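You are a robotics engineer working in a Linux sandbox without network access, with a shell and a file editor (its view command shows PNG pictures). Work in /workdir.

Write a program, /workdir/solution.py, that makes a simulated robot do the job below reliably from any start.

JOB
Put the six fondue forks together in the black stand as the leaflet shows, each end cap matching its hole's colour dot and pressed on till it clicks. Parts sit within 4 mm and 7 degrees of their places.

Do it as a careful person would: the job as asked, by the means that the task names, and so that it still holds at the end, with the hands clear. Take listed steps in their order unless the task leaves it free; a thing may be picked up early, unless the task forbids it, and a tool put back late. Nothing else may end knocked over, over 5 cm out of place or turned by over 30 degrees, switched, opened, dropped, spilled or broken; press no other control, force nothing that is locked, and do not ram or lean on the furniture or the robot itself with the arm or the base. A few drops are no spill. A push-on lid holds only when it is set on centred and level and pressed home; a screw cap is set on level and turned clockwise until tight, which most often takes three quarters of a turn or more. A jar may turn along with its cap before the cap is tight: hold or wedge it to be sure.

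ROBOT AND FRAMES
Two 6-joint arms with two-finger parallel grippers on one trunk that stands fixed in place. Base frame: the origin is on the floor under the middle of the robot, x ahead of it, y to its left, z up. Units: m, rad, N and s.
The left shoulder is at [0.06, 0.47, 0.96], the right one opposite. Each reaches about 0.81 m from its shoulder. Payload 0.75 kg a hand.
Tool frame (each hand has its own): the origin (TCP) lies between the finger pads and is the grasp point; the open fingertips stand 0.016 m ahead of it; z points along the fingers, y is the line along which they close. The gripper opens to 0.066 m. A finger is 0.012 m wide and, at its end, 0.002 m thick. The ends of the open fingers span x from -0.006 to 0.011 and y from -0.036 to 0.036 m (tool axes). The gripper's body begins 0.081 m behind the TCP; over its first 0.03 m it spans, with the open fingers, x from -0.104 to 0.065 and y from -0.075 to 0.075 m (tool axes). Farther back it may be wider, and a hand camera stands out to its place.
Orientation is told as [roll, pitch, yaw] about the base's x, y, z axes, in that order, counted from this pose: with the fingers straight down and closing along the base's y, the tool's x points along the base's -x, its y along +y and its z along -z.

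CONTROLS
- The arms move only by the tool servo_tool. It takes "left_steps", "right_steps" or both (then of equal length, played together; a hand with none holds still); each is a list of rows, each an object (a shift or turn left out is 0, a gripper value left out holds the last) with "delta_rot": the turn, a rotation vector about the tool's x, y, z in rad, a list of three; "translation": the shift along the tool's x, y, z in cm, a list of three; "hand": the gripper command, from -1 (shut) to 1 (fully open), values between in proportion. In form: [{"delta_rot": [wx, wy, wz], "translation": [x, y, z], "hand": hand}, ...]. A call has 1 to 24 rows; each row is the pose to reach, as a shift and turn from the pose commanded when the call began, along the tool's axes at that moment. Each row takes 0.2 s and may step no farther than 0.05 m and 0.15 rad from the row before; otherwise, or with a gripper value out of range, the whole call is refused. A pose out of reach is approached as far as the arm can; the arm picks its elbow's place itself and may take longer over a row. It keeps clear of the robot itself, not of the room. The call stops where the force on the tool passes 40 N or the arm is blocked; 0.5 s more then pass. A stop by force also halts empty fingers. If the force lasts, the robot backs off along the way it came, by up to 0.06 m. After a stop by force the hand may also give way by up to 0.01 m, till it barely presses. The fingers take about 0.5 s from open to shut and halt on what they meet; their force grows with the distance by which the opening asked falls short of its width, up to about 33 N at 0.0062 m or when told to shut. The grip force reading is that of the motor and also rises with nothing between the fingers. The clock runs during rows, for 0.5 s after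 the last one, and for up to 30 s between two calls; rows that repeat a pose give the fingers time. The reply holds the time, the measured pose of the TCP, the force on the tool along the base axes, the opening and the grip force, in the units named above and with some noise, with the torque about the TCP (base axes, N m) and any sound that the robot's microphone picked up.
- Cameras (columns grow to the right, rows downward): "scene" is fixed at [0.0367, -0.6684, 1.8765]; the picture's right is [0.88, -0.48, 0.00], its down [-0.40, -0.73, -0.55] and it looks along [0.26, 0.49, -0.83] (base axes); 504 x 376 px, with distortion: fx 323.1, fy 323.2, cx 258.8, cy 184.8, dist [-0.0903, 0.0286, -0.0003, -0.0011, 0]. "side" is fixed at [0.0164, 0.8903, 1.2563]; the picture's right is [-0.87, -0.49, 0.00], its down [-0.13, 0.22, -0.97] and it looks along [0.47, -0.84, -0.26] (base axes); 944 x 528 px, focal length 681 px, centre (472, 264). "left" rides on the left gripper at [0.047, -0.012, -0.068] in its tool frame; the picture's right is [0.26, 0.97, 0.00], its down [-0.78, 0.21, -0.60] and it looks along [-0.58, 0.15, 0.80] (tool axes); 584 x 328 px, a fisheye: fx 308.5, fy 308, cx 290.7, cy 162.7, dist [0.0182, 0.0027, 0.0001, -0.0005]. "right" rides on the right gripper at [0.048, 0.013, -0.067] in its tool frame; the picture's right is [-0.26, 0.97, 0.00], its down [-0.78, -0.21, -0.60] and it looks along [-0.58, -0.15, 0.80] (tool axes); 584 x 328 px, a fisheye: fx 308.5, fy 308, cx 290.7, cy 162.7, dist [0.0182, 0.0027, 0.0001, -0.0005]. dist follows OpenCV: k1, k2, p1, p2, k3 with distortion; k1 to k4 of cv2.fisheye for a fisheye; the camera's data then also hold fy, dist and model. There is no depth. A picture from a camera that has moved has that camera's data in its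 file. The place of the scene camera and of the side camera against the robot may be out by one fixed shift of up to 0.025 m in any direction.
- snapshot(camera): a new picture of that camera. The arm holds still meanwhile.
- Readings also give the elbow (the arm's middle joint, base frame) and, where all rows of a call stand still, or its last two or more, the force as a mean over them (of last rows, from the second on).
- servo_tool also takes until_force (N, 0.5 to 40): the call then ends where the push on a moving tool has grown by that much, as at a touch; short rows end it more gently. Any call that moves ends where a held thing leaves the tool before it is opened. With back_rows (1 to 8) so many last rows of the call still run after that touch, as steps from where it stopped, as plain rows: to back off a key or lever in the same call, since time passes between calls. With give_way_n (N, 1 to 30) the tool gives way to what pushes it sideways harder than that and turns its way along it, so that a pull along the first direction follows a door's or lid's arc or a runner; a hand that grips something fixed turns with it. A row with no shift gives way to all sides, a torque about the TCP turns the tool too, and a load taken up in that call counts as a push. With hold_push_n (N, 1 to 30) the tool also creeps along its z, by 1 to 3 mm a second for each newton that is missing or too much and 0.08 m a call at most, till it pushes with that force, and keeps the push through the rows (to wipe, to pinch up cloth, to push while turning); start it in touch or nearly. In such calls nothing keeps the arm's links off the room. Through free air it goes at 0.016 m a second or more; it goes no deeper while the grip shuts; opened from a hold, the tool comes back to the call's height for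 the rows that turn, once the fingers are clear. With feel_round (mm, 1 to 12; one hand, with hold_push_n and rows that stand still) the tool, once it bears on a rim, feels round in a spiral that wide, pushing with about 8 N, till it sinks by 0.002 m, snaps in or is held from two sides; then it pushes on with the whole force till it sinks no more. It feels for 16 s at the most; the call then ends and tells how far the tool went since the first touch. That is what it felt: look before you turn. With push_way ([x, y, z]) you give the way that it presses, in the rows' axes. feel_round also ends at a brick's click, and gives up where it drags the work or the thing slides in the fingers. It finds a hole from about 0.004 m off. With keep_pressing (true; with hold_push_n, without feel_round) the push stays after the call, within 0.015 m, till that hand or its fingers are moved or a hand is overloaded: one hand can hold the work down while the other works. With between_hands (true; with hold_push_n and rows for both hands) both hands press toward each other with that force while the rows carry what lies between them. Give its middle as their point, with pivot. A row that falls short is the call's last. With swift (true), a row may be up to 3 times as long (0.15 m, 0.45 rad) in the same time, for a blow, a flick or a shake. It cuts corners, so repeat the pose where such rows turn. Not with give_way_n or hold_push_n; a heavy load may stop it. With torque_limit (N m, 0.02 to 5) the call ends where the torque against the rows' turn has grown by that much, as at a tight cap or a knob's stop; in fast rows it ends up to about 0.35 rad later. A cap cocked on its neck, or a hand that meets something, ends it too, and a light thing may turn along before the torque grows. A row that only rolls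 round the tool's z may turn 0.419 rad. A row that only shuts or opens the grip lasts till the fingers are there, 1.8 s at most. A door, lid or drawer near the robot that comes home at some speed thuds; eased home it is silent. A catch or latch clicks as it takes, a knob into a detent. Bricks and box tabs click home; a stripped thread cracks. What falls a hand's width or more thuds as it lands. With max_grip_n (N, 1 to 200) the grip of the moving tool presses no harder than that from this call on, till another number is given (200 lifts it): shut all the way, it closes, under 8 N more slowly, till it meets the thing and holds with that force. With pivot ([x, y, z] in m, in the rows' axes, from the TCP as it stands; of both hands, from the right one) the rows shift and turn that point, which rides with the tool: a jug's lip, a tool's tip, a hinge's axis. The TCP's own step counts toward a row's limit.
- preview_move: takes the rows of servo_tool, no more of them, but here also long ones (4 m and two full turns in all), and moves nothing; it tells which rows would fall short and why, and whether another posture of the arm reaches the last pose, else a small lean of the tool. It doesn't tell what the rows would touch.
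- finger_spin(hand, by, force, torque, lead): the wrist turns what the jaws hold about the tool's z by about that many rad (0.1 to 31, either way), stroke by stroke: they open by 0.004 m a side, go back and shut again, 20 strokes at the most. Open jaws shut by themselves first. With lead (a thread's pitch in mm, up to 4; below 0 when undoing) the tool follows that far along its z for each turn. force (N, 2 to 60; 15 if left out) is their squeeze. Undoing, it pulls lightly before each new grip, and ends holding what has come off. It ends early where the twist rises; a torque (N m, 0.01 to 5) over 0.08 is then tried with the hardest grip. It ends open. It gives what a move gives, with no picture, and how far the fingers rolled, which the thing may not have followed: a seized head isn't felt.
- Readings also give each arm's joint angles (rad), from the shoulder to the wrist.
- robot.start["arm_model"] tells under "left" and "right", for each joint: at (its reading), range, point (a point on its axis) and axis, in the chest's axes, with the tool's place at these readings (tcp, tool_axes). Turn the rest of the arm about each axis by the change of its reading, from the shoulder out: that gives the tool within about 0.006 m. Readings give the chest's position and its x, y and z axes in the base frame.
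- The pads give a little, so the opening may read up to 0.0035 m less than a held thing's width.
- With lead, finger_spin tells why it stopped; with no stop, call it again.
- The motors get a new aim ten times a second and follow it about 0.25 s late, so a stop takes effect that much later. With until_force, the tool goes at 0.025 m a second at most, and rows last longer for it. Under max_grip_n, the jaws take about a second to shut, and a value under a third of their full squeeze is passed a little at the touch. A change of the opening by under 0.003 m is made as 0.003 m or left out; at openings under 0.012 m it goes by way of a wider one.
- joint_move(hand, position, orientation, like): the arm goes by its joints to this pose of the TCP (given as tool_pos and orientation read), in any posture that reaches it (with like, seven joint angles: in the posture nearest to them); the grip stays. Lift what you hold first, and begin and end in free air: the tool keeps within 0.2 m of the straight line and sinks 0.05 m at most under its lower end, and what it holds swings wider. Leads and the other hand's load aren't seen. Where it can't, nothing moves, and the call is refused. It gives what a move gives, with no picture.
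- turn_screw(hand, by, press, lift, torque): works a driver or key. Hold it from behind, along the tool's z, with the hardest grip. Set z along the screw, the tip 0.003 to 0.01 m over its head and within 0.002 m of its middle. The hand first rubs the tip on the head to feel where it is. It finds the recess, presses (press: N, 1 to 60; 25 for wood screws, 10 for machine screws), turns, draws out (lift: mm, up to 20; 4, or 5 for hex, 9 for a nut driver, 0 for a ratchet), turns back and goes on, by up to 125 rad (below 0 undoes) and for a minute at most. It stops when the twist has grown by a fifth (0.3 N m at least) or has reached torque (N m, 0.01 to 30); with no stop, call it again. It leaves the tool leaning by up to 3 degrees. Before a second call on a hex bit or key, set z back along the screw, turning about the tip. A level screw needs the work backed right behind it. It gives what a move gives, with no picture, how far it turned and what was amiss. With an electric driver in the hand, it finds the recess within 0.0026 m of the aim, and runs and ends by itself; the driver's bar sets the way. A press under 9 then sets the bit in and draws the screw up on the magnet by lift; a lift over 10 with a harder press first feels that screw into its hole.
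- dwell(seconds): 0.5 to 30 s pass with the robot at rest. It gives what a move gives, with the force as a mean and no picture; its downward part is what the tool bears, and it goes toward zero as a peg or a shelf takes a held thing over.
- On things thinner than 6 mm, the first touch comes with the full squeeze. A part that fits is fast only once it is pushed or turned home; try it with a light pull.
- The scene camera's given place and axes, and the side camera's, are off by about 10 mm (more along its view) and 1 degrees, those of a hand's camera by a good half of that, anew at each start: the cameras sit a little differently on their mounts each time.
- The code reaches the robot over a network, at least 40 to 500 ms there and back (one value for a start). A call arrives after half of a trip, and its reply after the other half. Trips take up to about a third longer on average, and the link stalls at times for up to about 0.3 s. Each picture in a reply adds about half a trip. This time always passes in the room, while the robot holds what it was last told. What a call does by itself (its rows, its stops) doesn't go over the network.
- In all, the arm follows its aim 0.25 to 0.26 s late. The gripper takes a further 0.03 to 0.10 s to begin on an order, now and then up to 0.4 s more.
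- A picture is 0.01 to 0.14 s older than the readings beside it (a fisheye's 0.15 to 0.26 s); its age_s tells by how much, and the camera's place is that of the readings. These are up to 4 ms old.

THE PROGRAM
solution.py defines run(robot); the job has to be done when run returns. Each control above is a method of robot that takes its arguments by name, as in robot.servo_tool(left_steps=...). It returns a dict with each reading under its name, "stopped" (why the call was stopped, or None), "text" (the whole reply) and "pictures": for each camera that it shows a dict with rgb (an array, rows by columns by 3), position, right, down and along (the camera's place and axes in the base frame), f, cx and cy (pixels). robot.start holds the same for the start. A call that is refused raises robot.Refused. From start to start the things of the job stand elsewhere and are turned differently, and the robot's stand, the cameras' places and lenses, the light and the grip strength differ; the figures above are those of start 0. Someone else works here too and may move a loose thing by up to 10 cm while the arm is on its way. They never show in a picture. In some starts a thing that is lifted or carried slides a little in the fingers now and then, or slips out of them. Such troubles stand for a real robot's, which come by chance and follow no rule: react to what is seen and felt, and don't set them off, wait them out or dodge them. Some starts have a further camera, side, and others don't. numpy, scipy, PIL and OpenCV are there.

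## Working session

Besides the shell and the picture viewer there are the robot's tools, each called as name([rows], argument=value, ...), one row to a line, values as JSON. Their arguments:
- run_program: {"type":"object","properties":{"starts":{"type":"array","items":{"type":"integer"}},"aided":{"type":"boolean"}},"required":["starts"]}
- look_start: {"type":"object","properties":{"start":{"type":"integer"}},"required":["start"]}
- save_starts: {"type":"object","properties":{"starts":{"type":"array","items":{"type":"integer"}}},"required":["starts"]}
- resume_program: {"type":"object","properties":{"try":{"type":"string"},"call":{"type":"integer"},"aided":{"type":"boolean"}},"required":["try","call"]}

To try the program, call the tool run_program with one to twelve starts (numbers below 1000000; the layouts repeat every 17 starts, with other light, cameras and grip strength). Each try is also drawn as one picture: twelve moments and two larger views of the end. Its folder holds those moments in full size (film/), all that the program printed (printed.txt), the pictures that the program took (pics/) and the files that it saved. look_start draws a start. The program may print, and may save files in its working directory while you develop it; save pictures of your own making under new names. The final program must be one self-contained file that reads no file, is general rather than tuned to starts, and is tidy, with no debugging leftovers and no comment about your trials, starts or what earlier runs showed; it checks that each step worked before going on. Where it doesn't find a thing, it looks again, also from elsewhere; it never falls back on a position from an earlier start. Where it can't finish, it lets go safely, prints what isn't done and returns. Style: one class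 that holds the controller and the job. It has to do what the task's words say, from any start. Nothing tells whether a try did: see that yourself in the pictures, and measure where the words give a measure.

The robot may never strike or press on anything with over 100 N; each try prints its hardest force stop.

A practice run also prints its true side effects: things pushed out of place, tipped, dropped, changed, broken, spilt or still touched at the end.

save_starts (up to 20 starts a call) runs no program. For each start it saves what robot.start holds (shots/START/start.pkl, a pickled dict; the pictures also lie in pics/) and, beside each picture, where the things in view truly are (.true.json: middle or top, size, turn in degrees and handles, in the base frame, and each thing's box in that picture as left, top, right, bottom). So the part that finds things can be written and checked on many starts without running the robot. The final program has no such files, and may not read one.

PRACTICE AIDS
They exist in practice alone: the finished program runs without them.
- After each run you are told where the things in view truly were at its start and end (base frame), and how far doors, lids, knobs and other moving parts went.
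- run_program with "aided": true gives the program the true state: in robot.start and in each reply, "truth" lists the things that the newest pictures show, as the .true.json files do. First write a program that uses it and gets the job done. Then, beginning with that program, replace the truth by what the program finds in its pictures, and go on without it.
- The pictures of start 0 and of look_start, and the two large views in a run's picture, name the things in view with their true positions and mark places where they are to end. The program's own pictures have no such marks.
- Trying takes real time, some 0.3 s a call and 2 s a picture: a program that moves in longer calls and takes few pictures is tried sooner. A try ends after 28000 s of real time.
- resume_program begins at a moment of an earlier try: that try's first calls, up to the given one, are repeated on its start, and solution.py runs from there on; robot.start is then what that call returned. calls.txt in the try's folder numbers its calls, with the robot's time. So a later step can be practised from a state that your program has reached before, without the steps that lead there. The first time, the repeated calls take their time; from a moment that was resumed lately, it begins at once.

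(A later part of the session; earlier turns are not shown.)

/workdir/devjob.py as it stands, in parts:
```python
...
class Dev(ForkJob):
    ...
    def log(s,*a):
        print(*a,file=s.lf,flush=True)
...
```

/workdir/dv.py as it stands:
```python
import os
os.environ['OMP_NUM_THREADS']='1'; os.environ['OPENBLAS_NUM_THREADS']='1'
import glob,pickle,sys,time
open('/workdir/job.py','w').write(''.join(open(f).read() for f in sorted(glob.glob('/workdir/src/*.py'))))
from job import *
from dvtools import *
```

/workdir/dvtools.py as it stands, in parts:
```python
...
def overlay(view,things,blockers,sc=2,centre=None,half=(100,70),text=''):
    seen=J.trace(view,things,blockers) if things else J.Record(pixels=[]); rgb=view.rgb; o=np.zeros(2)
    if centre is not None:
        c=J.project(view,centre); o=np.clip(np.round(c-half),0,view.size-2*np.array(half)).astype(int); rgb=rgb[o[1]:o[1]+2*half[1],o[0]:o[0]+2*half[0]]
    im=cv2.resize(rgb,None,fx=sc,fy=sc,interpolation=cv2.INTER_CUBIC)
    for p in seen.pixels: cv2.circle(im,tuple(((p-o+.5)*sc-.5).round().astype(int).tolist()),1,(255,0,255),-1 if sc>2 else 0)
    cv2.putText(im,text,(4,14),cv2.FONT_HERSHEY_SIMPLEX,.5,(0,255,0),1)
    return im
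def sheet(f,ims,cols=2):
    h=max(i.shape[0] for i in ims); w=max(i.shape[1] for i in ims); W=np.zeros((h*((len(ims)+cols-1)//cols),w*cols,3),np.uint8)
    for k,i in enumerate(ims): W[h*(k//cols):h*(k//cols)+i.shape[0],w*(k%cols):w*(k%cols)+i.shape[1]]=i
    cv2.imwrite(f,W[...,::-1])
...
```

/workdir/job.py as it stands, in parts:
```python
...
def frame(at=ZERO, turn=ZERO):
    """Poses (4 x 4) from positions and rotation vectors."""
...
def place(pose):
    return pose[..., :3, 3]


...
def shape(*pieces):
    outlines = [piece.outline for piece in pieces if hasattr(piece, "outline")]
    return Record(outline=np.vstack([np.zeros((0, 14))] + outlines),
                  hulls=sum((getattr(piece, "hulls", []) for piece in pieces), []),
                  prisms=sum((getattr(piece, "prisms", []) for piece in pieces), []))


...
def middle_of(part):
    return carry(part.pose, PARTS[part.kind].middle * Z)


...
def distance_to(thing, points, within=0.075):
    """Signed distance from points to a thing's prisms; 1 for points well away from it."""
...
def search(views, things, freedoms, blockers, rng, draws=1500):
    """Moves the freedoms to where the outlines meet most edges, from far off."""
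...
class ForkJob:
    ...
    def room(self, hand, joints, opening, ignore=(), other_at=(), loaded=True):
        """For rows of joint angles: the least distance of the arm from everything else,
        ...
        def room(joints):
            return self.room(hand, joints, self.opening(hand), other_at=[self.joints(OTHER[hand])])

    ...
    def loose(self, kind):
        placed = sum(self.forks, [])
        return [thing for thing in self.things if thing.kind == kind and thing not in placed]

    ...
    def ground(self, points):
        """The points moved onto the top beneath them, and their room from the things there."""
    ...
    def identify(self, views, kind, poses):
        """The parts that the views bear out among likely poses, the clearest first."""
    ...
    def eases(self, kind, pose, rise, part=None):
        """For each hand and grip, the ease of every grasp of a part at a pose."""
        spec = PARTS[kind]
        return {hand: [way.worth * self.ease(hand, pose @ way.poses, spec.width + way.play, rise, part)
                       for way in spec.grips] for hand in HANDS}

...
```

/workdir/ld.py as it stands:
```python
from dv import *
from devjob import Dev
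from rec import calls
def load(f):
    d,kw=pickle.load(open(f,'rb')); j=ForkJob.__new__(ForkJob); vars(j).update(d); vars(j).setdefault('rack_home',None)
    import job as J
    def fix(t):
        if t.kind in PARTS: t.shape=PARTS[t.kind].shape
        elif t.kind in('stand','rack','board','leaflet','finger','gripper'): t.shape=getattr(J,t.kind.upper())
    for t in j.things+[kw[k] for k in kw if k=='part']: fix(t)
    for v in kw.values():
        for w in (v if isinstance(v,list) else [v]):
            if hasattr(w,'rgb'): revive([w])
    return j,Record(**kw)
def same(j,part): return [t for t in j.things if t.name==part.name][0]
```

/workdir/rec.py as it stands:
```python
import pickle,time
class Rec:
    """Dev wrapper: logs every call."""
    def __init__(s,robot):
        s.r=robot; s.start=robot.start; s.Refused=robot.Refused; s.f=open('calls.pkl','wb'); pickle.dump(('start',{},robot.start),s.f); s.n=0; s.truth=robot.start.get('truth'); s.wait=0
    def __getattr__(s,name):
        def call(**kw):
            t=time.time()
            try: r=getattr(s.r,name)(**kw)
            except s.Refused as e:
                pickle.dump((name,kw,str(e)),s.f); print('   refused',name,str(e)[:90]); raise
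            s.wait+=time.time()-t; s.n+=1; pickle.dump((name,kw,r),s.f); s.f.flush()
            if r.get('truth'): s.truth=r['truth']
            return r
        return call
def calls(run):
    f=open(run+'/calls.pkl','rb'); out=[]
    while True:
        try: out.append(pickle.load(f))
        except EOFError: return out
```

run_program(starts=[36,38,43,45,47,39], aided=true)

```text
start 36: the program ran to its end; ended at 971 s after 424 calls; force stops 0; side effects: ff stem2 on the floor; picture: runs/019_start36/film.png
truly, at the start (base frame, m): fork stand middle [0.555, 0.14, 0.97], turned -90.0 degrees; fork stem middle [0.444, -0.059, 1.023], turned -93.0 degrees; fork handle middle [0.425, 0.255, 0.953], turned -92.0 degrees; fork stem middle [0.486, -0.062, 1.023], turned -93.0 degrees; fork handle middle [0.424, 0.213, 0.953], turned -92.0 degrees; fork stem middle [0.442, -0.099, 1.023], turned -93.0 degrees; fork handle middle [0.423, 0.171, 0.953], turned -92.0 degrees; fork stem middle [0.484, -0.101, 1.023], turned -93.0 degrees; fork handle middle [0.422, 0.129, 0.953], turned -92.0 degrees; fork stem middle [0.44, -0.139, 1.023], turned -93.0 degrees; fork handle middle [0.42, 0.087, 0.953], turned -92.0 degrees; fork stem middle [0.482, -0.141, 1.023], turned -93.0 degrees; fork handle middle [0.419, 0.045, 0.953], turned -92.0 degrees; end cap middle [0.495, 0.132, 0.908], turned -119.0 degrees; end cap middle [0.373, 0.046, 0.92], turned -92.0 degrees; end cap middle [0.408, 0.31, 0.908], turned 180.0 degrees
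truly, at the end (base frame, m): fork stand middle [0.555, 0.14, 0.97], turned -90.0 degrees; fork stem middle [0.555, 0.077, 1.033], turned -19.0 degrees; fork handle middle [0.425, 0.255, 0.953], turned -92.0 degrees; fork stem middle [0.555, 0.119, 1.033], turned -40.0 degrees; fork handle middle [0.424, 0.213, 0.953], turned -92.0 degrees; fork stem middle [0.219, 0.215, 0.007], turned 59.0 degrees; fork handle middle [0.423, 0.171, 0.953], turned -92.0 degrees; fork stem middle [0.555, 0.203, 1.033], turned -10.0 degrees; fork handle middle [0.421, 0.129, 0.953], turned -118.0 degrees; fork stem middle [0.555, 0.161, 1.033], turned -80.0 degrees; fork handle middle [0.42, 0.087, 0.953], turned -92.0 degrees; fork stem middle [0.555, 0.245, 1.033], turned -3.0 degrees; fork handle middle [0.419, 0.045, 0.953], turned -92.0 degrees; end cap middle [0.495, 0.132, 0.908], turned -119.0 degrees; end cap middle [0.373, 0.046, 0.92], turned -92.0 degrees; end cap middle [0.408, 0.31, 0.908], turned 180.0 degrees
{('stem', 1): 0.5, ('handle', 2): 0.3, ('cap', 1): 0.2}
Trying again: test drop.
Trying again: a stem is not in the hand.
Trying again: no stem can be brought to its place.
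Trying again: no stem can be brought to its place.
Trying again: no stem can be brought to its place.
Trying again: no stem can be brought to its place.
Trying again: no stem can be brought to its place.
Trying again: no stem can be brought to its place.
Trying again: no stem can be brought to its place.
Trying again: no stem can be brought to its place.
Trying again: no stem can be brought to its place.
Trying again: no stem can be brought to its place.
Not finished: no stem can be brought to its place.
Fork 1 lacks its handle, cap.
Fork 2 lacks its handle, cap.
Fork 3 lacks its handle, cap.
Fork 4 lacks its handle, cap.
Fork 5 lacks its handle, cap.
Fork 6 lacks its stem, handle, cap.
[34 c424 976s/1090s]

start 38: the program ran to its end; ended at 1072 s after 427 calls; force stops 0; side effects: none; picture: runs/019_start38/film.png
truly, at the start (base frame, m): fork stand middle [0.503, 0.176, 0.97], turned -89.0 degrees; fork stem middle [0.415, -0.03, 1.023], turned -88.0 degrees; fork handle middle [0.381, 0.284, 0.953], turned -90.0 degrees; fork stem middle [0.457, -0.028, 1.023], turned -88.0 degrees; fork handle middle [0.381, 0.242, 0.953], turned -90.0 degrees; fork stem middle [0.417, -0.07, 1.023], turned -88.0 degrees; fork handle middle [0.38, 0.2, 0.953], turned -90.0 degrees; fork stem middle [0.459, -0.068, 1.023], turned -88.0 degrees; fork handle middle [0.38, 0.158, 0.953], turned -90.0 degrees; fork stem middle [0.418, -0.11, 1.023], turned -88.0 degrees; fork handle middle [0.38, 0.116, 0.953], turned -90.0 degrees; fork stem middle [0.46, -0.108, 1.023], turned -88.0 degrees; fork handle middle [0.38, 0.074, 0.953], turned -90.0 degrees; end cap middle [0.346, 0.156, 0.92], turned -74.0 degrees; end cap middle [0.333, 0.062, 0.92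], turned -52.0 degrees; end cap middle [0.33, 0.381, 0.908], turned 114.0 degrees
truly, at the end (base frame, m): fork stand middle [0.503, 0.176, 0.97], turned -89.0 degrees; fork stem middle [0.504, 0.113, 1.033], turned -68.0 degrees; fork handle middle [0.381, 0.284, 0.953], turned -90.0 degrees; fork stem middle [0.503, 0.239, 1.033], turned -76.0 degrees; fork handle middle [0.381, 0.242, 0.953], turned -90.0 degrees; fork stem middle [0.503, 0.156, 1.033], turned -72.0 degrees; fork handle middle [0.38, 0.2, 0.953], turned -90.0 degrees; fork stem middle [0.503, 0.198, 1.033], turned -38.0 degrees; fork handle middle [0.38, 0.158, 0.953], turned -90.0 degrees; fork stem middle [0.344, -0.131, 0.907], turned 0.0 degrees; fork handle middle [0.38, 0.116, 0.953], turned -90.0 degrees; fork stem middle [0.502, 0.281, 1.033], turned -13.0 degrees; fork handle middle [0.38, 0.074, 0.953], turned -90.0 degrees; end cap middle [0.346, 0.156, 0.92], turned -74.0 degrees; end cap middle [0.333, 0.062, 0.92], turned -52.0 degrees; end cap middle [0.33, 0.381, 0.908], turned 114.0 degrees
{('stem', 4): 0.15, ('handle', 0): 0.7, ('cap', 3): 0.5}
Trying again: test drop.
Trying again: a stem is not in the hand.
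Trying again: no stem can be brought to its place.
Trying again: no stem can be brought to its place.
Trying again: no stem can be brought to its place.
Trying again: no stem can be brought to its place.
Trying again: no stem can be brought to its place.
Trying again: no stem can be brought to its place.
Trying again: no stem can be brought to its place.
Trying again: no stem can be brought to its place.
Trying again: no stem can be brought to its place.
Trying again: no stem can be brought to its place.
Not finished: no stem can be brought to its place.
Fork 1 lacks its handle, cap.
Fork 2 lacks its handle, cap.
Fork 3 lacks its handle, cap.
Fork 4 lacks its handle, cap.
Fork 5 lacks its handle, cap.
Fork 6 lacks its stem, handle, cap.
[33 c427 1093s/1207s]

start 43: the program ran to its end; ended at 3632 s after 1026 calls; force stops 0; side effects: ff cap blue on the floor; picture: runs/019_start43/film.png
truly, at the start (base frame, m): fork stand middle [0.482, 0.001, 0.97], turned -87.0 degrees; fork stem middle [0.431, -0.254, 1.023], turned -81.0 degrees; fork handle middle [0.397, 0.115, 0.953], turned -90.0 degrees; fork stem middle [0.472, -0.248, 1.023], turned -81.0 degrees; fork handle middle [0.397, 0.073, 0.953], turned -90.0 degrees; fork stem middle [0.437, -0.293, 1.023], turned -81.0 degrees; fork handle middle [0.397, 0.031, 0.953], turned -90.0 degrees; fork stem middle [0.479, -0.287, 1.023], turned -81.0 degrees; fork handle middle [0.397, -0.011, 0.953], turned -90.0 degrees; fork stem middle [0.443, -0.333, 1.023], turned -81.0 degrees; fork handle middle [0.397, -0.053, 0.953], turned -90.0 degrees; fork stem middle [0.485, -0.327, 1.023], turned -81.0 degrees; fork handle middle [0.397, -0.095, 0.953], turned -90.0 degrees; end cap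 middle [0.351, -0.011, 0.92], turned -90.0 degrees; end cap middle [0.407, -0.153, 0.908], turned 37.0 degrees; end cap middle [0.307, 0.145, 0.908], turned -68.0 degrees
truly, at the end (base frame, m): fork stand middle [0.482, 0.001, 0.97], turned -87.0 degrees; fork stem middle [0.483, -0.019, 1.033], turned -13.0 degrees; fork handle middle [0.482, 0.023, 1.093], turned -86.0 degrees; fork stem middle [0.478, 0.106, 1.033], turned -2.0 degrees; fork handle middle [0.48, 0.065, 1.093], turned -73.0 degrees; fork stem middle [0.482, 0.023, 1.033], turned -48.0 degrees; fork handle middle [0.478, 0.106, 1.093], turned -93.0 degrees; fork stem middle [0.487, -0.104, 1.033], turned -28.0 degrees; fork handle middle [0.488, -0.104, 1.093], turned -74.0 degrees; fork stem middle [0.48, 0.064, 1.033], turned -37.0 degrees; fork handle middle [0.485, -0.062, 1.093], turned -103.0 degrees; fork stem middle [0.485, -0.062, 1.033], turned -56.0 degrees; fork handle middle [0.484, -0.019, 1.093], turned -70.0 degrees; end cap middle [0.351, -0.011, 0.92], turned -90.0 degrees; end cap middle [0.407, -0.153, 0.908], turned 37.0 degrees; end cap middle [0.307, 0.145, 0.908], turned -68.0 degrees
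{('handle', 3): 1.0, ('cap', 0): 0.1, ('cap', 4): 0.35}
Trying again: test drop.
Trying again: a handle is not in the hand.
Trying again: test drop.
Trying again: a cap is not in the hand.
Trying again: a cap was not found.
Trying again: a cap was not found.
Trying again: a cap was not found.
Trying again: a cap was not found.
Trying again: a cap was not found.
Trying again: a cap was not found.
Trying again: a cap was not found.
Trying again: a cap was not found.
Trying again: a cap was not found.
Trying again: a cap was not found.
Not finished: a cap was not found.
Fork 1 lacks its cap.
Fork 2 lacks its cap.
Fork 3 lacks its cap.
Fork 4 lacks its cap.
Fork 5 lacks its cap.
Fork 6 lacks its cap.
[191 c1026 3744s/5543s]

start 45: the program ran to its end; ended at 3859 s after 1201 calls; force stops 0; side effects: none; picture: runs/019_start45/film.png
truly, at the start (base frame, m): fork stand middle [0.557, 0.166, 0.97], turned -91.0 degrees; fork stem middle [0.451, -0.101, 1.023], turned -99.0 degrees; fork handle middle [0.427, 0.267, 0.953], turned -90.0 degrees; fork stem middle [0.492, -0.107, 1.023], turned -99.0 degrees; fork handle middle [0.428, 0.225, 0.953], turned -90.0 degrees; fork stem middle [0.444, -0.14, 1.023], turned -99.0 degrees; fork handle middle [0.428, 0.183, 0.953], turned -90.0 degrees; fork stem middle [0.486, -0.147, 1.023], turned -99.0 degrees; fork handle middle [0.428, 0.141, 0.953], turned -90.0 degrees; fork stem middle [0.438, -0.18, 1.023], turned -99.0 degrees; fork handle middle [0.428, 0.099, 0.953], turned -90.0 degrees; fork stem middle [0.48, -0.186, 1.023], turned -99.0 degrees; fork handle middle [0.429, 0.057, 0.953], turned -90.0 degrees; end cap middle [0.382, 0.141, 0.92], turned -90.0 degrees; end cap middle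 [0.428, 0.009, 0.908], turned 70.0 degrees; end cap middle [0.364, 0.35, 0.908], turned 64.0 degrees
truly, at the end (base frame, m): fork stand middle [0.557, 0.166, 0.97], turned -91.0 degrees; fork stem middle [0.556, 0.103, 1.033], turned -46.0 degrees; fork handle middle [0.555, 0.061, 1.093], turned -34.0 degrees; fork stem middle [0.557, 0.145, 1.033], turned -45.0 degrees; fork handle middle [0.556, 0.103, 1.093], turned -62.0 degrees; fork stem middle [0.559, 0.27, 1.033], turned -33.0 degrees; fork handle middle [0.558, 0.145, 1.093], turned -33.0 degrees; fork stem middle [0.555, 0.061, 1.033], turned -55.0 degrees; fork handle middle [0.558, 0.187, 1.093], turned -7.0 degrees; fork stem middle [0.558, 0.187, 1.033], turned -30.0 degrees; fork handle middle [0.559, 0.27, 1.093], turned -57.0 degrees; fork stem middle [0.559, 0.228, 1.033], turned -45.0 degrees; fork handle middle [0.558, 0.228, 1.093], turned -70.0 degrees; end cap middle [0.382, 0.141, 0.92], turned -89.0 degrees; end cap middle [0.428, 0.009, 0.908], turned 70.0 degrees; end cap middle [0.364, 0.35, 0.908], turned 64.0 degrees
{('handle', 1): 0.0, ('handle', 4): 0.5, ('cap', 2): 0.7}
Trying again: test drop.
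Trying again: a handle is not in the hand.
Trying again: test drop.
Trying again: a handle is not in the hand.
Trying again: a cap is not where it should be.
Trying again: test drop.
Trying again: a cap is not in the hand.
Trying again: a cap was not found.
Trying again: a cap was not found.
Trying again: a cap was not found.
Trying again: a cap was not found.
Trying again: a cap was not found.
Trying again: a cap was not found.
Trying again: a cap was not found.
ect(lens, local)) * (norm(local, axis=2) < 0.36)).mean(1) * 2
              ~~~~~~^^^^^^^^^^^^^^^^^^^^^^^^^^^^^^^^^
  File "/workdir/job.py", line 346, in sample
    return cv2.remap(image, np.clip(pixels, -9, 9999).astype(np.float32), None, cv2.INTER_LINEAR)
           ~~~~~~~~~^^^^^^^^^^^^^^^^^^^^^^^^^^^^^^^^^^^^^^^^^^^^^^^^^^^^^^^^^^^^^^^^^^^^^^^^^^^^^
cv2.error: OpenCV(4.12.0) /io/opencv/modules/imgproc/src/imgwarp.cpp:1703: error: (-215:Assertion failed) !_map1.empty() in function 'remap'


[180 c1201 4318s/5690s]

start 47: the program ran to its end; ended at 928 s after 401 calls; force stops 0; side effects: none; picture: runs/019_start47/film.png
truly, at the start (base frame, m): fork stand middle [0.505, -0.11, 0.97], turned -90.0 degrees; fork stem middle [0.387, -0.364, 1.023], turned -76.0 degrees; fork handle middle [0.397, 0.015, 0.953], turned -90.0 degrees; fork stem middle [0.428, -0.354, 1.023], turned -76.0 degrees; fork handle middle [0.397, -0.027, 0.953], turned -90.0 degrees; fork stem middle [0.397, -0.403, 1.023], turned -76.0 degrees; fork handle middle [0.397, -0.069, 0.953], turned -90.0 degrees; fork stem middle [0.438, -0.393, 1.023], turned -76.0 degrees; fork handle middle [0.397, -0.111, 0.953], turned -90.0 degrees; fork stem middle [0.407, -0.442, 1.023], turned -76.0 degrees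; fork handle middle [0.397, -0.153, 0.953], turned -90.0 degrees; fork stem middle [0.448, -0.432, 1.023], turned -76.0 degrees; fork handle middle [0.397, -0.195, 0.953], turned -90.0 degrees; end cap middle [0.355, -0.146, 0.92], turned -128.0 degrees; end cap middle [0.327, -0.227, 0.907], turned 125.0 degrees; end cap middle [0.323, 0.02, 0.908], turned -66.0 degrees
truly, at the end (base frame, m): fork stand middle [0.505, -0.11, 0.97], turned -90.0 degrees; fork stem middle [0.505, -0.047, 1.033], turned -33.0 degrees; fork handle middle [0.397, 0.015, 0.953], turned -90.0 degrees; fork stem middle [0.505, -0.173, 1.033], turned -26.0 degrees; fork handle middle [0.397, -0.027, 0.953], turned -90.0 degrees; fork stem middle [0.505, -0.089, 1.033], turned -16.0 degrees; fork handle middle [0.397, -0.069, 0.953], turned -90.0 degrees; fork stem middle [0.505, -0.215, 1.033], turned -85.0 degrees; fork handle middle [0.397, -0.111, 0.953], turned -90.0 degrees; fork stem middle [0.505, -0.131, 1.033], turned -26.0 degrees; fork handle middle [0.397, -0.153, 0.953], turned -90.0 degrees; fork stem middle [0.53, -0.361, 0.907], turned -162.0 degrees; fork handle middle [0.397, -0.195, 0.953], turned -90.0 degrees; end cap middle [0.355, -0.146, 0.92], turned -128.0 degrees; end cap middle [0.327, -0.227, 0.907], turned 125.0 degrees; end cap middle [0.323, 0.02, 0.908], turned -66.0 degrees
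{('stem', 5): 0.9, ('cap', 2): 0.1, ('cap', 4): 0.5}
Trying again: test drop.
Trying again: a stem is not in the hand.
Trying again: no stem can be brought to its place.
Trying again: no stem can be brought to its place.
Trying again: no stem can be brought to its place.
Trying again: no stem can be brought to its place.
Trying again: no stem can be brought to its place.
Trying again: no stem can be brought to its place.
Trying again: no stem can be brought to its place.
Trying again: no stem can be brought to its place.
Trying again: no stem can be brought to its place.
Trying again: no stem can be brought to its place.
Not finished: no stem can be brought to its place.
Fork 1 lacks its stem, handle, cap.
Fork 2 lacks its handle, cap.
Fork 3 lacks its handle, cap.
Fork 4 lacks its handle, cap.
Fork 5 lacks its handle, cap.
Fork 6 lacks its handle, cap.
[33 c401 945s/1074s]

start 39: the program ran to its end; ended at 2026 s after 796 calls; force stops 0; side effects: none; picture: runs/019_start39/film.png
truly, at the start (base frame, m): fork stand middle [0.514, 0.019, 0.97], turned -94.0 degrees; fork stem middle [0.363, -0.183, 1.023], turned -89.0 degrees; fork handle middle [0.384, 0.108, 0.953], turned -90.0 degrees; fork stem middle [0.405, -0.182, 1.023], turned -89.0 degrees; fork handle middle [0.385, 0.066, 0.953], turned -90.0 degrees; fork stem middle [0.363, -0.223, 1.023], turned -89.0 degrees; fork handle middle [0.385, 0.024, 0.953], turned -90.0 degrees; fork stem middle [0.405, -0.222, 1.023], turned -89.0 degrees; fork handle middle [0.385, -0.018, 0.953], turned -90.0 degrees; fork stem middle [0.364, -0.263, 1.023], turned -89.0 degrees; fork handle middle [0.385, -0.06, 0.953], turned -90.0 degrees; fork stem middle [0.406, -0.262, 1.023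], turned -89.0 degrees; fork handle middle [0.386, -0.102, 0.953], turned -90.0 degrees; end cap middle [0.436, 0.0, 0.908], turned -106.0 degrees; end cap middle [0.292, -0.114, 0.908], turned -122.0 degrees; end cap middle [0.342, 0.207, 0.908], turned 106.0 degrees
truly, at the end (base frame, m): fork stand middle [0.514, 0.019, 0.97], turned -94.0 degrees; fork stem middle [0.521, 0.124, 1.033], turned -33.0 degrees; fork handle middle [0.521, 0.124, 1.093], turned -71.0 degrees; fork stem middle [0.511, -0.044, 1.033], turned -48.0 degrees; fork handle middle [0.514, -0.002, 1.093], turned -87.0 degrees; fork stem middle [0.516, 0.041, 1.033], turned -40.0 degrees; fork handle middle [0.516, 0.04, 1.093], turned -82.0 degrees; fork stem middle [0.508, -0.085, 1.033], turned -58.0 degrees; fork handle middle [0.519, 0.081, 1.093], turned -31.0 degrees; fork stem middle [0.519, 0.082, 1.033], turned -45.0 degrees; fork handle middle [0.511, -0.044, 1.093], turned -58.0 degrees; fork stem middle [0.513, -0.001, 1.033], turned -55.0 degrees; fork handle middle [0.508, -0.086, 1.093], turned -48.0 degrees; end cap middle [0.521, 0.124, 1.143], turned -122.0 degrees; end cap middle [0.519, 0.082, 1.143], turned -149.0 degrees; end cap middle [0.516, 0.041, 1.143], turned -6.0 degrees
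{('cap', 1): 0.0, ('cap', 3): 0.25, ('cap', 5): 1.0}
Trying again: test drop.
Trying again: a cap is not in the hand.
Trying again: test drop.
Trying again: a cap is not in the hand.
Trying again: test drop.
Trying again: a cap is not in the hand.
Trying again: no cap can be brought to its place.
Trying again: no cap can be brought to its place.
Trying again: no cap can be brought to its place.
Trying again: no cap can be brought to its place.
Trying again: no cap can be brought to its place.
Trying again: no cap can be brought to its place.
Not finished: no cap can be brought to its place.
Fork 5 lacks its click.
Fork 6 lacks its cap.
[66 c796 2279s/2750s]
```

```bash
cd /workdir && for s in 36 38 47; do echo == $s; grep -A400 DROP runs/019_start$s/log.txt | grep -E "DROP|identify|keep|TRUTH|!!" | head -8 | cut -c1-260; done; for s in 43 45 39; do echo == $s; grep -A2000 DROP runs/019_start$s/log.txt | grep -E "DROP|keep|TRUTH|PLAN|press F" | grep -A2 -B1 -E "DROP|press F" | head -30 | cut -c1-170; done
```

```text
== 36
    DROP stem at [ 547.   63. 1313.] share 0.5
    !! None {'heard': 'thud, thud, thud'}
[5 c140 366s/433s]  identify 1 0.05 []
[6 c143 371s/447s]  identify 2 0.68 [('0.54', [518, 151, 908], 'L', '')]
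[7 c146 382s/460s]  identify 1 0.75 [('0.57', [517, 128, 909], 'L', '')]
    keep stem 407 [517. 128. 909.] axis [-0.06  1.    0.04]  
    TRUTH [([0.219, 0.215, 0.007], 89)]
== 38
    DROP stem at [ 423. -117. 1171.] share 0.15
    !! None {'heard': 'thud, thud'}
[14 c229 606s/694s]  identify 1 0.62 [('0.45', [403, -145, 908], 'L', '')]
[15 c232 614s/704s]  identify 1 0.80 [('0.47', [402, -153, 906], 'L', '')]
    keep stem 528 [ 402. -153.  906.] axis [-0.07  1.    0.  ]  
    TRUTH [([0.344, -0.131, 0.907], 90)]
== 47
    DROP stem at [ 504. -271. 1183.] share 0.9
    !! None {'heard': 'thud'}
[17 c247 617s/725s]  identify 1 0.64 [('0.61', [475, -143, 908], 'L', ''), ('0.58', [533, -369, 907], 'L', ''), ('0.53', [598, -405, 908], 'L', ''), ('0.43', [512, -376, 907], 'L', '')]
[18 c250 624s/733s]  identify 1 0.74 [('0.47', [474, -140, 909], 'L', '')]
    keep stem 550 [ 474. -140.  909.] axis [-0.03 -1.    0.05]  
    TRUTH [([0.53, -0.361, 0.907], 90)]
== 43
    DROP handle at [ 485.  -57. 1198.] share 1.0
    keep handle 700 [ 486.  -55. 1092.] axis [0. 0. 1.]  true-est [-1.3  0.   0.7] tilt 0
    TRUTH []
--
[38 c469 1159s/1326s] PLAN cap right cap 866 [352. -48. 912.] -> 3 ease 0.33 tilt 30 h 12
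    DROP cap at [ 293.    9. 1014.] share 0.1
    TRUTH [([0.351, -0.011, 0.92], 0), ([0.407, -0.153, 0.908], 0), ([0.307, 0.145, 0.908], 0)]
    TRUTH [([0.351, -0.011, 0.92], 0), ([0.407, -0.153, 0.908], 0), ([0.307, 0.145, 0.908], 0)]
== 45
    DROP handle at [426. 229. 992.] share 0.0
    keep handle 814 [428. 227. 953.] axis [0. 0. 1.]  true-est [-1.2 -0.2 -0. ] tilt 0
    TRUTH []
--
[48 c608 1658s/1799s] PLAN handle left handle 149 [428. 100. 912.] -> 1 ease 1.02 tilt 38 h 72
    DROP handle at [ 439.  241. 1306.] share 0.5
    keep handle 1056 [413. 296. 908.] axis [-0.31  0.95 -0.  ]  true-est [-1.2  2.  10.4] tilt 107
    TRUTH [([0.411, 0.296, 0.918], 107)]
--
[70 c812 2298s/2543s] PLAN cap left cap 1165 [383. 101. 912.] -> 3 ease 0.33 tilt 30 h 12
    DROP cap at [ 597.  159. 1252.] share 0.7
    TRUTH [([0.382, 0.141, 0.92], 0), ([0.428, 0.009, 0.908], 0), ([0.364, 0.35, 0.908], 0)]
    TRUTH [([0.382, 0.141, 0.92], 0), ([0.428, 0.009, 0.908], 0), ([0.364, 0.35, 0.908], 0)]
== 39
    DROP cap at [342. 207. 922.] share 0.0
    keep cap 1056 [338. 210. 908.] axis [0. 0. 1.] 2 true-est [ 0.7 -2.2  0. ] tilt 0
    TRUTH [([0.436, 0.0, 0.908], 0), ([0.292, -0.114, 0.908], 0), ([0.341, 0.21, 0.908], 0)]
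--
[50 c628 1814s/2069s] PLAN cap left cap 921 [ 289. -118.  900.] -> 1 ease 0.29 tilt 38 h 12
    DROP cap at [ 421.   -9. 1072.] share 0.25
    keep cap 1219 [419.  -9. 908.] axis [0. 0. 1.] 1 true-est [ 0.2 -0.8  0. ] tilt 0
    TRUTH [([0.521, 0.124, 1.143], 0), ([0.421, -0.007, 0.908], 0), ([0.516, 0.041, 1.143], 0)]
--
[56 c712 2003s/2307s] PLAN cap right cap 776 [337.  66. 912.] -> 4 ease 0.33 tilt 30 h 12
    press False F 9.708 off [-1.   0.1  0.2] from 4.3 [-2.8, -3.9, 7.1]
[58 c742 2087s/2396s] PLAN cap right cap 773 [337.  24. 912.] -> 5 ease 0.33 tilt 30 h 12
    DROP cap at [ 505.  -89. 1168.] share 1.0
    keep cap 1454 [307. -92. 907.] axis [ 0.56 -0.83 -0.01] 5 
    TRUTH [([0.521, 0.124, 1.143], 0), ([0.519, 0.082, 1.143], 0), ([0.516, 0.041, 1.143], 0)]
```

```bash
cd /workdir && python3 - <<'E'
from ld import *
ims=[]
for f in ['36/006','36/007','38/014','38/015','47/017','47/018']:
    j,a=load('runs/019_start%s_find.pkl'%f); r=j.identify(a.views,a.kind,a.poses)
    ims.append(overlay(a.views[-1],r,j.things,1,text=f))
sheet('t.jpg',ims,2)
E
```

```text
(no output)
```

View /workdir/t.jpg

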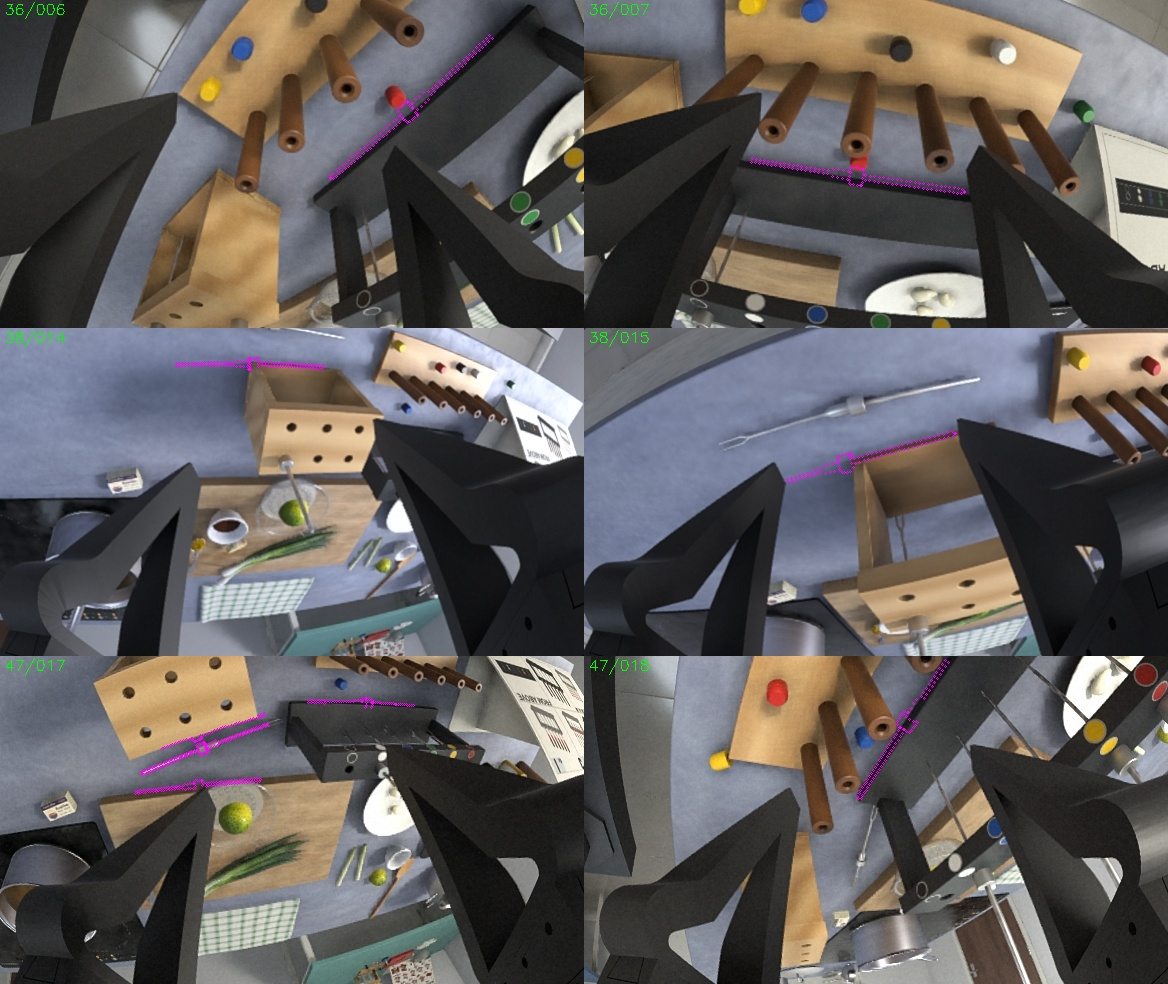

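```bash
cd /workdir && grep -A40 "share 1.0" runs/019_start39/log.txt | grep -v settle | head -16 | cut -c1-200; grep -B8 "press False" runs/019_start39/log.txt | cut -c1-200; ls runs/019_start39/*find.jpg | tail -3; grep -A30 "DROP cap" runs/019_start45/log.txt | head -24 | cut -c1-200
python3 - <<'E'
import cv2,glob,numpy as np
a=cv2.imread(sorted(glob.glob('runs/019_start39/*find.jpg'))[-1]); b=cv2.imread(sorted(glob.glob('runs/019_start45/film/*.png'))[-1]); print(a.shape,b.shape)
b=cv2.resize(b,(int(b.shape[1]*a.shape[0]/b.shape[0]),a.shape[0]))
cv2.imwrite('t.jpg',cv2.resize(np.hstack([a,b]),None,fx=.75,fy=.75,interpolation=cv2.INTER_AREA))
E
```

```text
    DROP cap at [ 505.  -89. 1168.] share 1.0
    !! None {'heard': 'thud'}
    grip 0.0 mm 25 N
    TROUBLE test drop
w50 call 756
    TROUBLE a cap is not in the hand
w51 call 759
[60 c763 2144s/2456s]  identify 1 0.60 [('0.53', [525, -118, 922], 'L', None)]
[61 c766 2154s/2471s]  identify 2 0.68 [('0.56', [306, -89, 907], 'L', 5), ('0.47', [394, -119, 919], 'L', 1), ('0.37', [555, -78, 908], '', 4)]
[62 c769 2164s/2483s]  identify 1 0.66 [('0.56', [307, -92, 907], 'L', 5)]
    keep cap 1454 [307. -92. 907.] axis [ 0.56 -0.83 -0.01] 5 
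    TRUTH [([0.521, 0.124, 1.143], 0), ([0.519, 0.082, 1.143], 0), ([0.516, 0.041, 1.143], 0)]
w52 call 769
NO PLAN
[63 c773 2188s/2525s]  spot rack q 0.58 moved [ 1.9 -1.6  0. ]   
    grip 9.7 mm 33 N
    settle [-2.1 -1.1  0.4] -> [-2.1 -1.1  0.4] ang 0.55 n 0
[57 c717 2014s/2319s]  spot cap q 0.63 moved [2.1 0.2 0. ]   4
    settle [1.  0.6 3. ] -> [-0.2  0.4 -0.6] ang 0.16 n 3
    grip 13.9 mm 33 N
w47 call 724
[58 c734 2049s/2355s]  meas q [0.46 0.25 0.48] off [ 2.   0.8 27. ] -> [ 2.2 -3.3 25.5] tilt 1.4 seat 0.1 eyes [(209, -59, 10), (324, -7, 10), (95, 7, 19)] 
    settle [-1.4  0.9  2.1] -> [ 0.1  0.3 -0.8] ang 0.35 n 1
    lower to -1: [1.7 0.2 4.3] F [6.0, 8.5, 2.8] w 13.9
    press False F 9.708 off [-1.   0.1  0.2] from 4.3 [-2.8, -3.9, 7.1]
runs/019_start39/060_find.jpg
runs/019_start39/061_find.jpg
runs/019_start39/062_find.jpg
    DROP cap at [ 597.  159. 1252.] share 0.7
    !! None {'heard': 'thud'}
    grip 0.0 mm 23 N
    TROUBLE test drop
w52 call 828
    TROUBLE a cap is not in the hand
w53 call 831
[72 c835 2367s/2613s]  identify 1 0.62 []
[73 c838 2373s/2626s]  identify 2 0.57 [('0.38', [569, 48, 921], 'L', 5), ('0.36', [521, 49, 921], 'L', 5)]
[74 c841 2386s/2647s]  identify 3 0.75 []
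[75 c844 2398s/2666s]  identify 4 0.63 [('0.50', [249, 467, 907], 'L', None), ('0.43', [368, 337, 908], '', 4)]
[76 c847 2410s/2683s]  identify 5 0.62 []
[77 c850 2419s/2699s]  identify 6 0.79 [('0.36', [547, 232, 1142], '', 4)]
[78 c854 2437s/2726s]  identify 7 0.63 [('0.36', [547, 232, 1142], '', 4)]
[79 c857 2450s/2749s]  identify 8 0.59 [('0.50', [548, 272, 1142], '', 4), ('0.37', [502, -86, 908], 'L', None)]
[80 c861 2467s/2774s]  identify 9 0.25 []
[81 c864 2479s/2796s]  identify 10 0.18 []
[82 c867 2493s/2825s]  identify 11 0.70 []
[83 c871 2515s/2863s]  identify 12 0.29 [('0.36', [547, 232, 1142], '', 4)]
[84 c875 2537s/2899s]  identify 13 0.67 []
[85 c879 2563s/2941s]  identify 14 0.10 []
    TRUTH [([0.382, 0.141, 0.92], 0), ([0.428, 0.009, 0.908], 0), ([0.364, 0.35, 0.908], 0)]
    TROUBLE a cap was not found
w54 call 879
(656, 1168, 3) (400, 640, 3)
```

View /workdir/t.jpg

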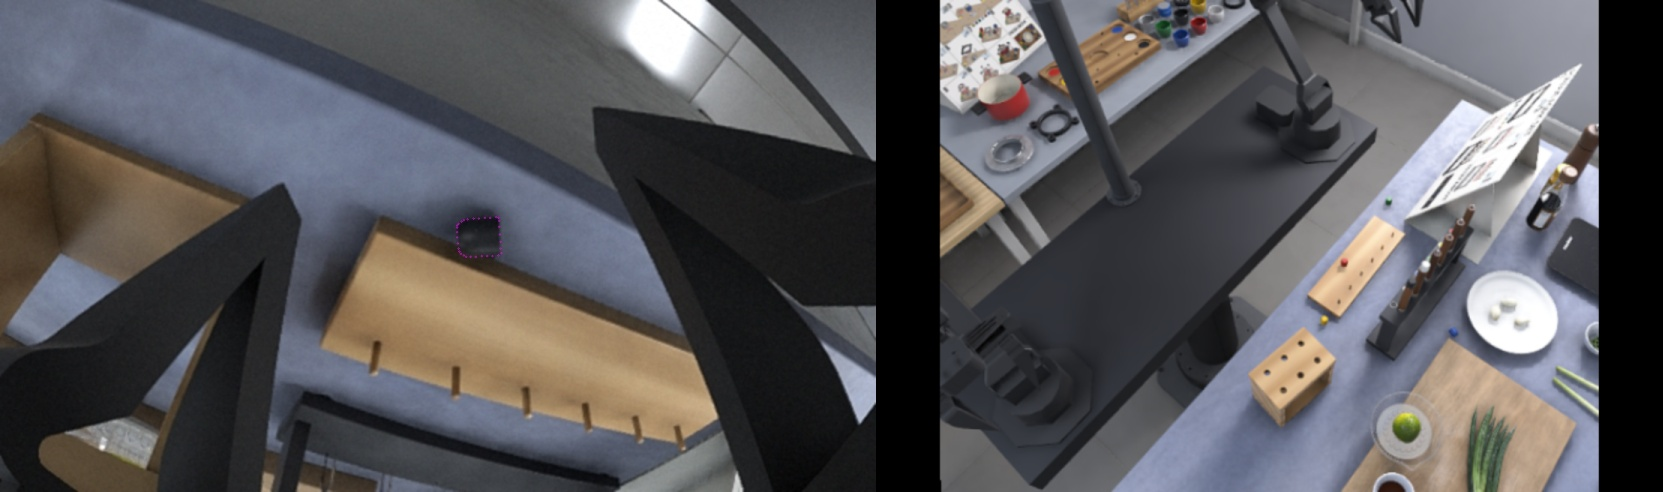

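```bash
cd /workdir && python3 - <<'E'
import re,glob
for f in sorted(glob.glob('runs/01[4-9]*/log.txt')):
    L=open(f).read().split('\n'); plan=None; fail=False
    for l in L:
        if 'PLAN' in l and 'NO PLAN' not in l: 
            plan=re.sub(r'.*PLAN ','',l)
            if fail=='kept': print('       ',plan); fail=False
        if 'FAIL' in l: print(f[5:-8],plan,'|',re.sub(r'.*spot','',l)[:40]); fail=True
        if 'keep' in l and fail is True: print('   ',l[:90]); fail='kept'
        if 'NO PLAN' in l and fail=='kept': print('        NO PLAN')
E
cat t35.py | head -30
```

```text
014_start13 cap right cap 771 [ 360. -152.  912.] -> 0 ease 0.33 tilt 30 h 12 |  cap q 0.15 moved [7.1 4.4 0. ] FAIL tru
        keep cap 862 [ 384. -132.  920.] axis [0. 0. 1.] 0 true-est [ 1.1 -0.5  0. ] tilt 0
        cap right cap 862 [ 384. -132.  912.] -> 0 ease 0.33 tilt 30 h 12
014_start7 handle left handle 146 [383. 158. 912.] -> 3 ease 1.01 tilt 15 h 72 |  handle q -0.06 moved [0. 0. 0.] FAIL  
        keep handle 835 [598. -32. 908.] axis [-0.01  1.   -0.01]  
        handle left handle 147 [385. 116. 912.] -> 3 ease 1.02 tilt 22 h 72
015_start10 cap right cap 907 [352. 172. 912.] -> 4 ease 0.33 tilt 30 h 12 |  cap q 0.32 moved [-0.1  0.1  0. ] FAIL 
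015_start11 cap left cap 979 [381. 225. 912.] -> 4 ease 0.33 tilt 30 h 12 |  cap q 0.33 moved [0. 0. 0.] FAIL  4
015_start11 cap left cap 979 [381. 225. 912.] -> 4 ease 0.33 tilt 30 h 12 |  cap q 0.33 moved [-0.   0.1  0. ] FAIL 
015_start2 cap left cap 1230 [380. 221. 912.] -> 4 ease 0.33 tilt 30 h 12 |  cap q 0.33 moved [-0.1  0.4  0. ] FAIL 
015_start6 cap left cap 762 [395. 240. 912.] -> 4 ease 0.33 tilt 30 h 12 |  cap q 0.29 moved [0.  0.5 0. ] FAIL  4
015_start6 cap left cap 762 [395. 240. 912.] -> 4 ease 0.33 tilt 30 h 12 |  cap q 0.28 moved [0.1 0.  0. ] FAIL  4
015_start7 cap left cap 894 [342. 170. 912.] -> 4 ease 0.33 tilt 30 h 12 |  cap q 0.33 moved [0.1 0.5 0. ] FAIL  4
016_start14 cap left cap 939 [360.  42. 912.] -> 3 ease 0.33 tilt 30 h 12 |  cap q 0.00 moved [8.7 6.1 0. ] FAIL  4
        keep cap 1210 [405.  19. 920.] axis [0. 0. 1.] 3 
        cap left cap 1210 [405.  19. 912.] -> 3 ease 0.26 tilt 45 h 12
016_start16 stem left stem 166 [ 435. -139. 1030.] -> 0 ease 0.97 tilt -0 h 50 |  stem q 0.34 moved [-0.3  1.   0. ] FAIL
        keep stem 372 [ 523.  175. 1033.] axis [0. 0. 1.]  true-est [-1.5  0.8 -0. ] tilt 0
        stem left stem 167 [ 477. -142. 1030.] -> 1 ease 0.16 tilt -0 h 50
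016_start25 cap left cap 956 [303.  75. 900.] -> 1 ease 0.31 tilt 60 h 12 |  cap q 0.00 moved [0. 0. 0.] FAIL  4
        keep cap 1379 [314. 152. 908.] axis [0. 0. 1.] 1 true-est [-1.   0.1  0. ] tilt 0
        cap left cap 1379 [314. 152. 900.] -> 1 ease 0.30 tilt 60 h 12
016_start29 cap right cap 890 [365. 108. 912.] -> 5 ease 0.33 tilt 30 h 12 |  cap q 0.00 moved [1.5 3.8 0. ] FAIL  4
        keep cap 1161 [396. 159. 920.] axis [0. 0. 1.] 5 
        cap left cap 1161 [396. 159. 912.] -> 5 ease 0.18 tilt 30 h 12
018_start32 cap right cap 1045 [349.  73. 912.] -> 4 ease 0.33 tilt 30 h 12 |  cap q 0.28 moved [0. 5. 0.] FAIL  4
        keep cap 1247 [392.  54. 920.] axis [0. 0. 1.] 4 
        cap right cap 1247 [392.  54. 912.] -> 4 ease 0.20 tilt 38 h 12
018_start37 cap right cap 977 [331. 128. 912.] -> 4 ease 0.33 tilt 30 h 12 |  cap q 0.27 moved [10.1  4.1  0. ] FAIL 
        keep cap 1111 [347.  78. 920.] axis [0. 0. 1.] 4 
        cap left cap 1111 [347.  78. 912.] -> [0.34 0.13 0.91] ease 0.22 tilt 90 h 12
019_start45 cap left cap 1250 [489. 166. 900.] -> [0.39 0.27 0.91] ease 0.23 tilt 75 h 12 |  cap q 0.00 moved [0. 0. 0.] FAIL  4
        keep cap 1370 [496.  80. 908.] axis [0. 0. 1.] 5 
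        cap left cap 1370 [496.  80. 900.] -> 5 ease 0.19 tilt 38 h 12
from ld import *
j,_=load('runs/015_start6/w28.pkl'); ju=j.add('juicer',JUICER,frame((.672,-.085,.9))); c=j.add('cap',CAP,frame((.559,-.047,.9))); j.unexplored.shape=KITCHEN
def show(tag):
    tk=j.eases('cap',c.pose,PARTS['cap'].lift,c)['right']; print(tag,[round(float(e.max()),3) for e in tk])
    for k in (0,1,4):
        r,col=np.unravel_index(tk[k].argmax(),tk[k].shape); G=PARTS['cap'].grips[k]; T=c.pose@G.poses[r,col]; out=[]
        for back,up in ((0,0),(.045,0),(0,.018)):
            qq=joints_for('right',frame(up*Z)@T@frame(-back*Z))[None]
            cc,rad=j.balls('right',qq,.015+G.play,False); TH=[t for t in j.things if t is not c]; D=np.array([distance_to(t,cc)[0]-rad for t in TH]); 
            out.append(' '.join('%s:%.1f(b%d)'%(TH[i].kind,D[i].min()*1000,D[i].argmin()) for i in np.argsort(D.min(1))[:3] if TH[i].kind!='unexplored')+' m%.2f'%j.joint_margin('right',qq)[0])
        print('  ',k,'tilt',r*7.5,T[:3,2],' | '.join(out))
show('with'); j.things.remove(ju); show('without'); j.things.append(ju); j.things.remove(j.rack); show('no rack'); print(len(FINGER_BALLS))
```

```bash
cd /workdir && cat > t37.py <<'E'
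from ld import *
import re
rng=np.random.default_rng(int(sys.argv[1]))
tot=bad=0
for run in sys.argv[2:]:
    L=open('runs/%s/log.txt'%run).read(); w=re.search(r'(w\d+) call \d+\n[^\n]*PLAN cap',L).group(1)
    j,_=load('runs/%s/%s.pkl'%(run,w)); j.unexplored.shape=KITCHEN; out=[]; n=0
    caps=j.loose('cap'); xmin=min(place(c.pose)[0] for c in caps)-.01
    for c in caps:
        home=c.pose; onb=middle_of(c)[2]>.915
        for k in range(2 if onb else 12):
            for _ in range(200):
                a=rng.uniform(0,7); p=middle_of(Record(kind='cap',pose=home))+rng.uniform(.03,.1)*np.array([np.cos(a),np.sin(a),0])
                j.things.remove(c); g,room=j.ground(p[None]); j.things.append(c)
                db=min(distance_to(h,g*(1,1,0)+.905*Z)[0] for h in (j.board,j.stand))
                if room[0]>.017 and p[0]>xmin and (onb and db<-.004 and abs(g[0,2]-.912)<.001 or not onb and db>.017): break
            else: continue
            c.pose=frame(g[0]); e=max(x.max() for h in j.eases('cap',c.pose,PARTS['cap'].lift,c).values() for x in h); n+=1
            if e<TIGHT:
                r=j.rack.pose; j.rack.pose=frame(-.1*Y)@r; e2=max(x.max() for h in j.eases('cap',c.pose,PARTS['cap'].lift,c).values() for x in h); j.rack.pose=r
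                out.append('%s%s%.2f/%.2f'%((g[0,:2]*1000).round().astype(int),'B' if onb else '',e,e2)); bad+=max(e,e2)==0
        c.pose=home
    tot+=n; print(run,'stand',(place(j.stand.pose)[:2]*1000).round(),n,' '.join(out),flush=True)
print(tot,bad)
E
(python3 t37.py 1 018_start40 018_start41 018_start32 018_start34 018_start35 018_start37 > o1.txt &  python3 t37.py 2 019_start39 019_start43 019_start45 016_start14 016_start16 016_start25 016_start29 > o2.txt; wait); cat o1.txt o2.txt
```

```text
018_start40 stand [571. 157.] 42 [597 -31]0.00/0.06 [590 -34]0.01/0.29 [564 -10]0.00/0.30 [585 -32]0.04/0.30
018_start41 stand [506.  91.] 42 [ 491 -142]0.00/0.52 [545 -86]0.00/0.01 [ 524 -121]0.00/0.35 [ 512 -130]0.00/0.44 [ 475 -171]0.00/0.31 [540 -77]0.00/0.02 [551 -65]0.00/0.00 [ 486 -182]0.04/0.27
018_start32 stand [501. -12.] 42 
018_start34 stand [499. -11.] 32 
018_start35 stand [485.  85.] 22 
018_start37 stand [506.  44.] 32 [459 197]0.04/0.04
212 1
019_start39 stand [512.  17.] 52 
019_start43 stand [482.   8.] 32 [397 162]0.05/0.05
019_start45 stand [556. 166.] 42 
016_start14 stand [507. 114.] 22 
016_start16 stand [498.  73.] 22 
016_start25 stand [513. 170.] 52 
016_start29 stand [502. 115.] 22 
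244 0
```

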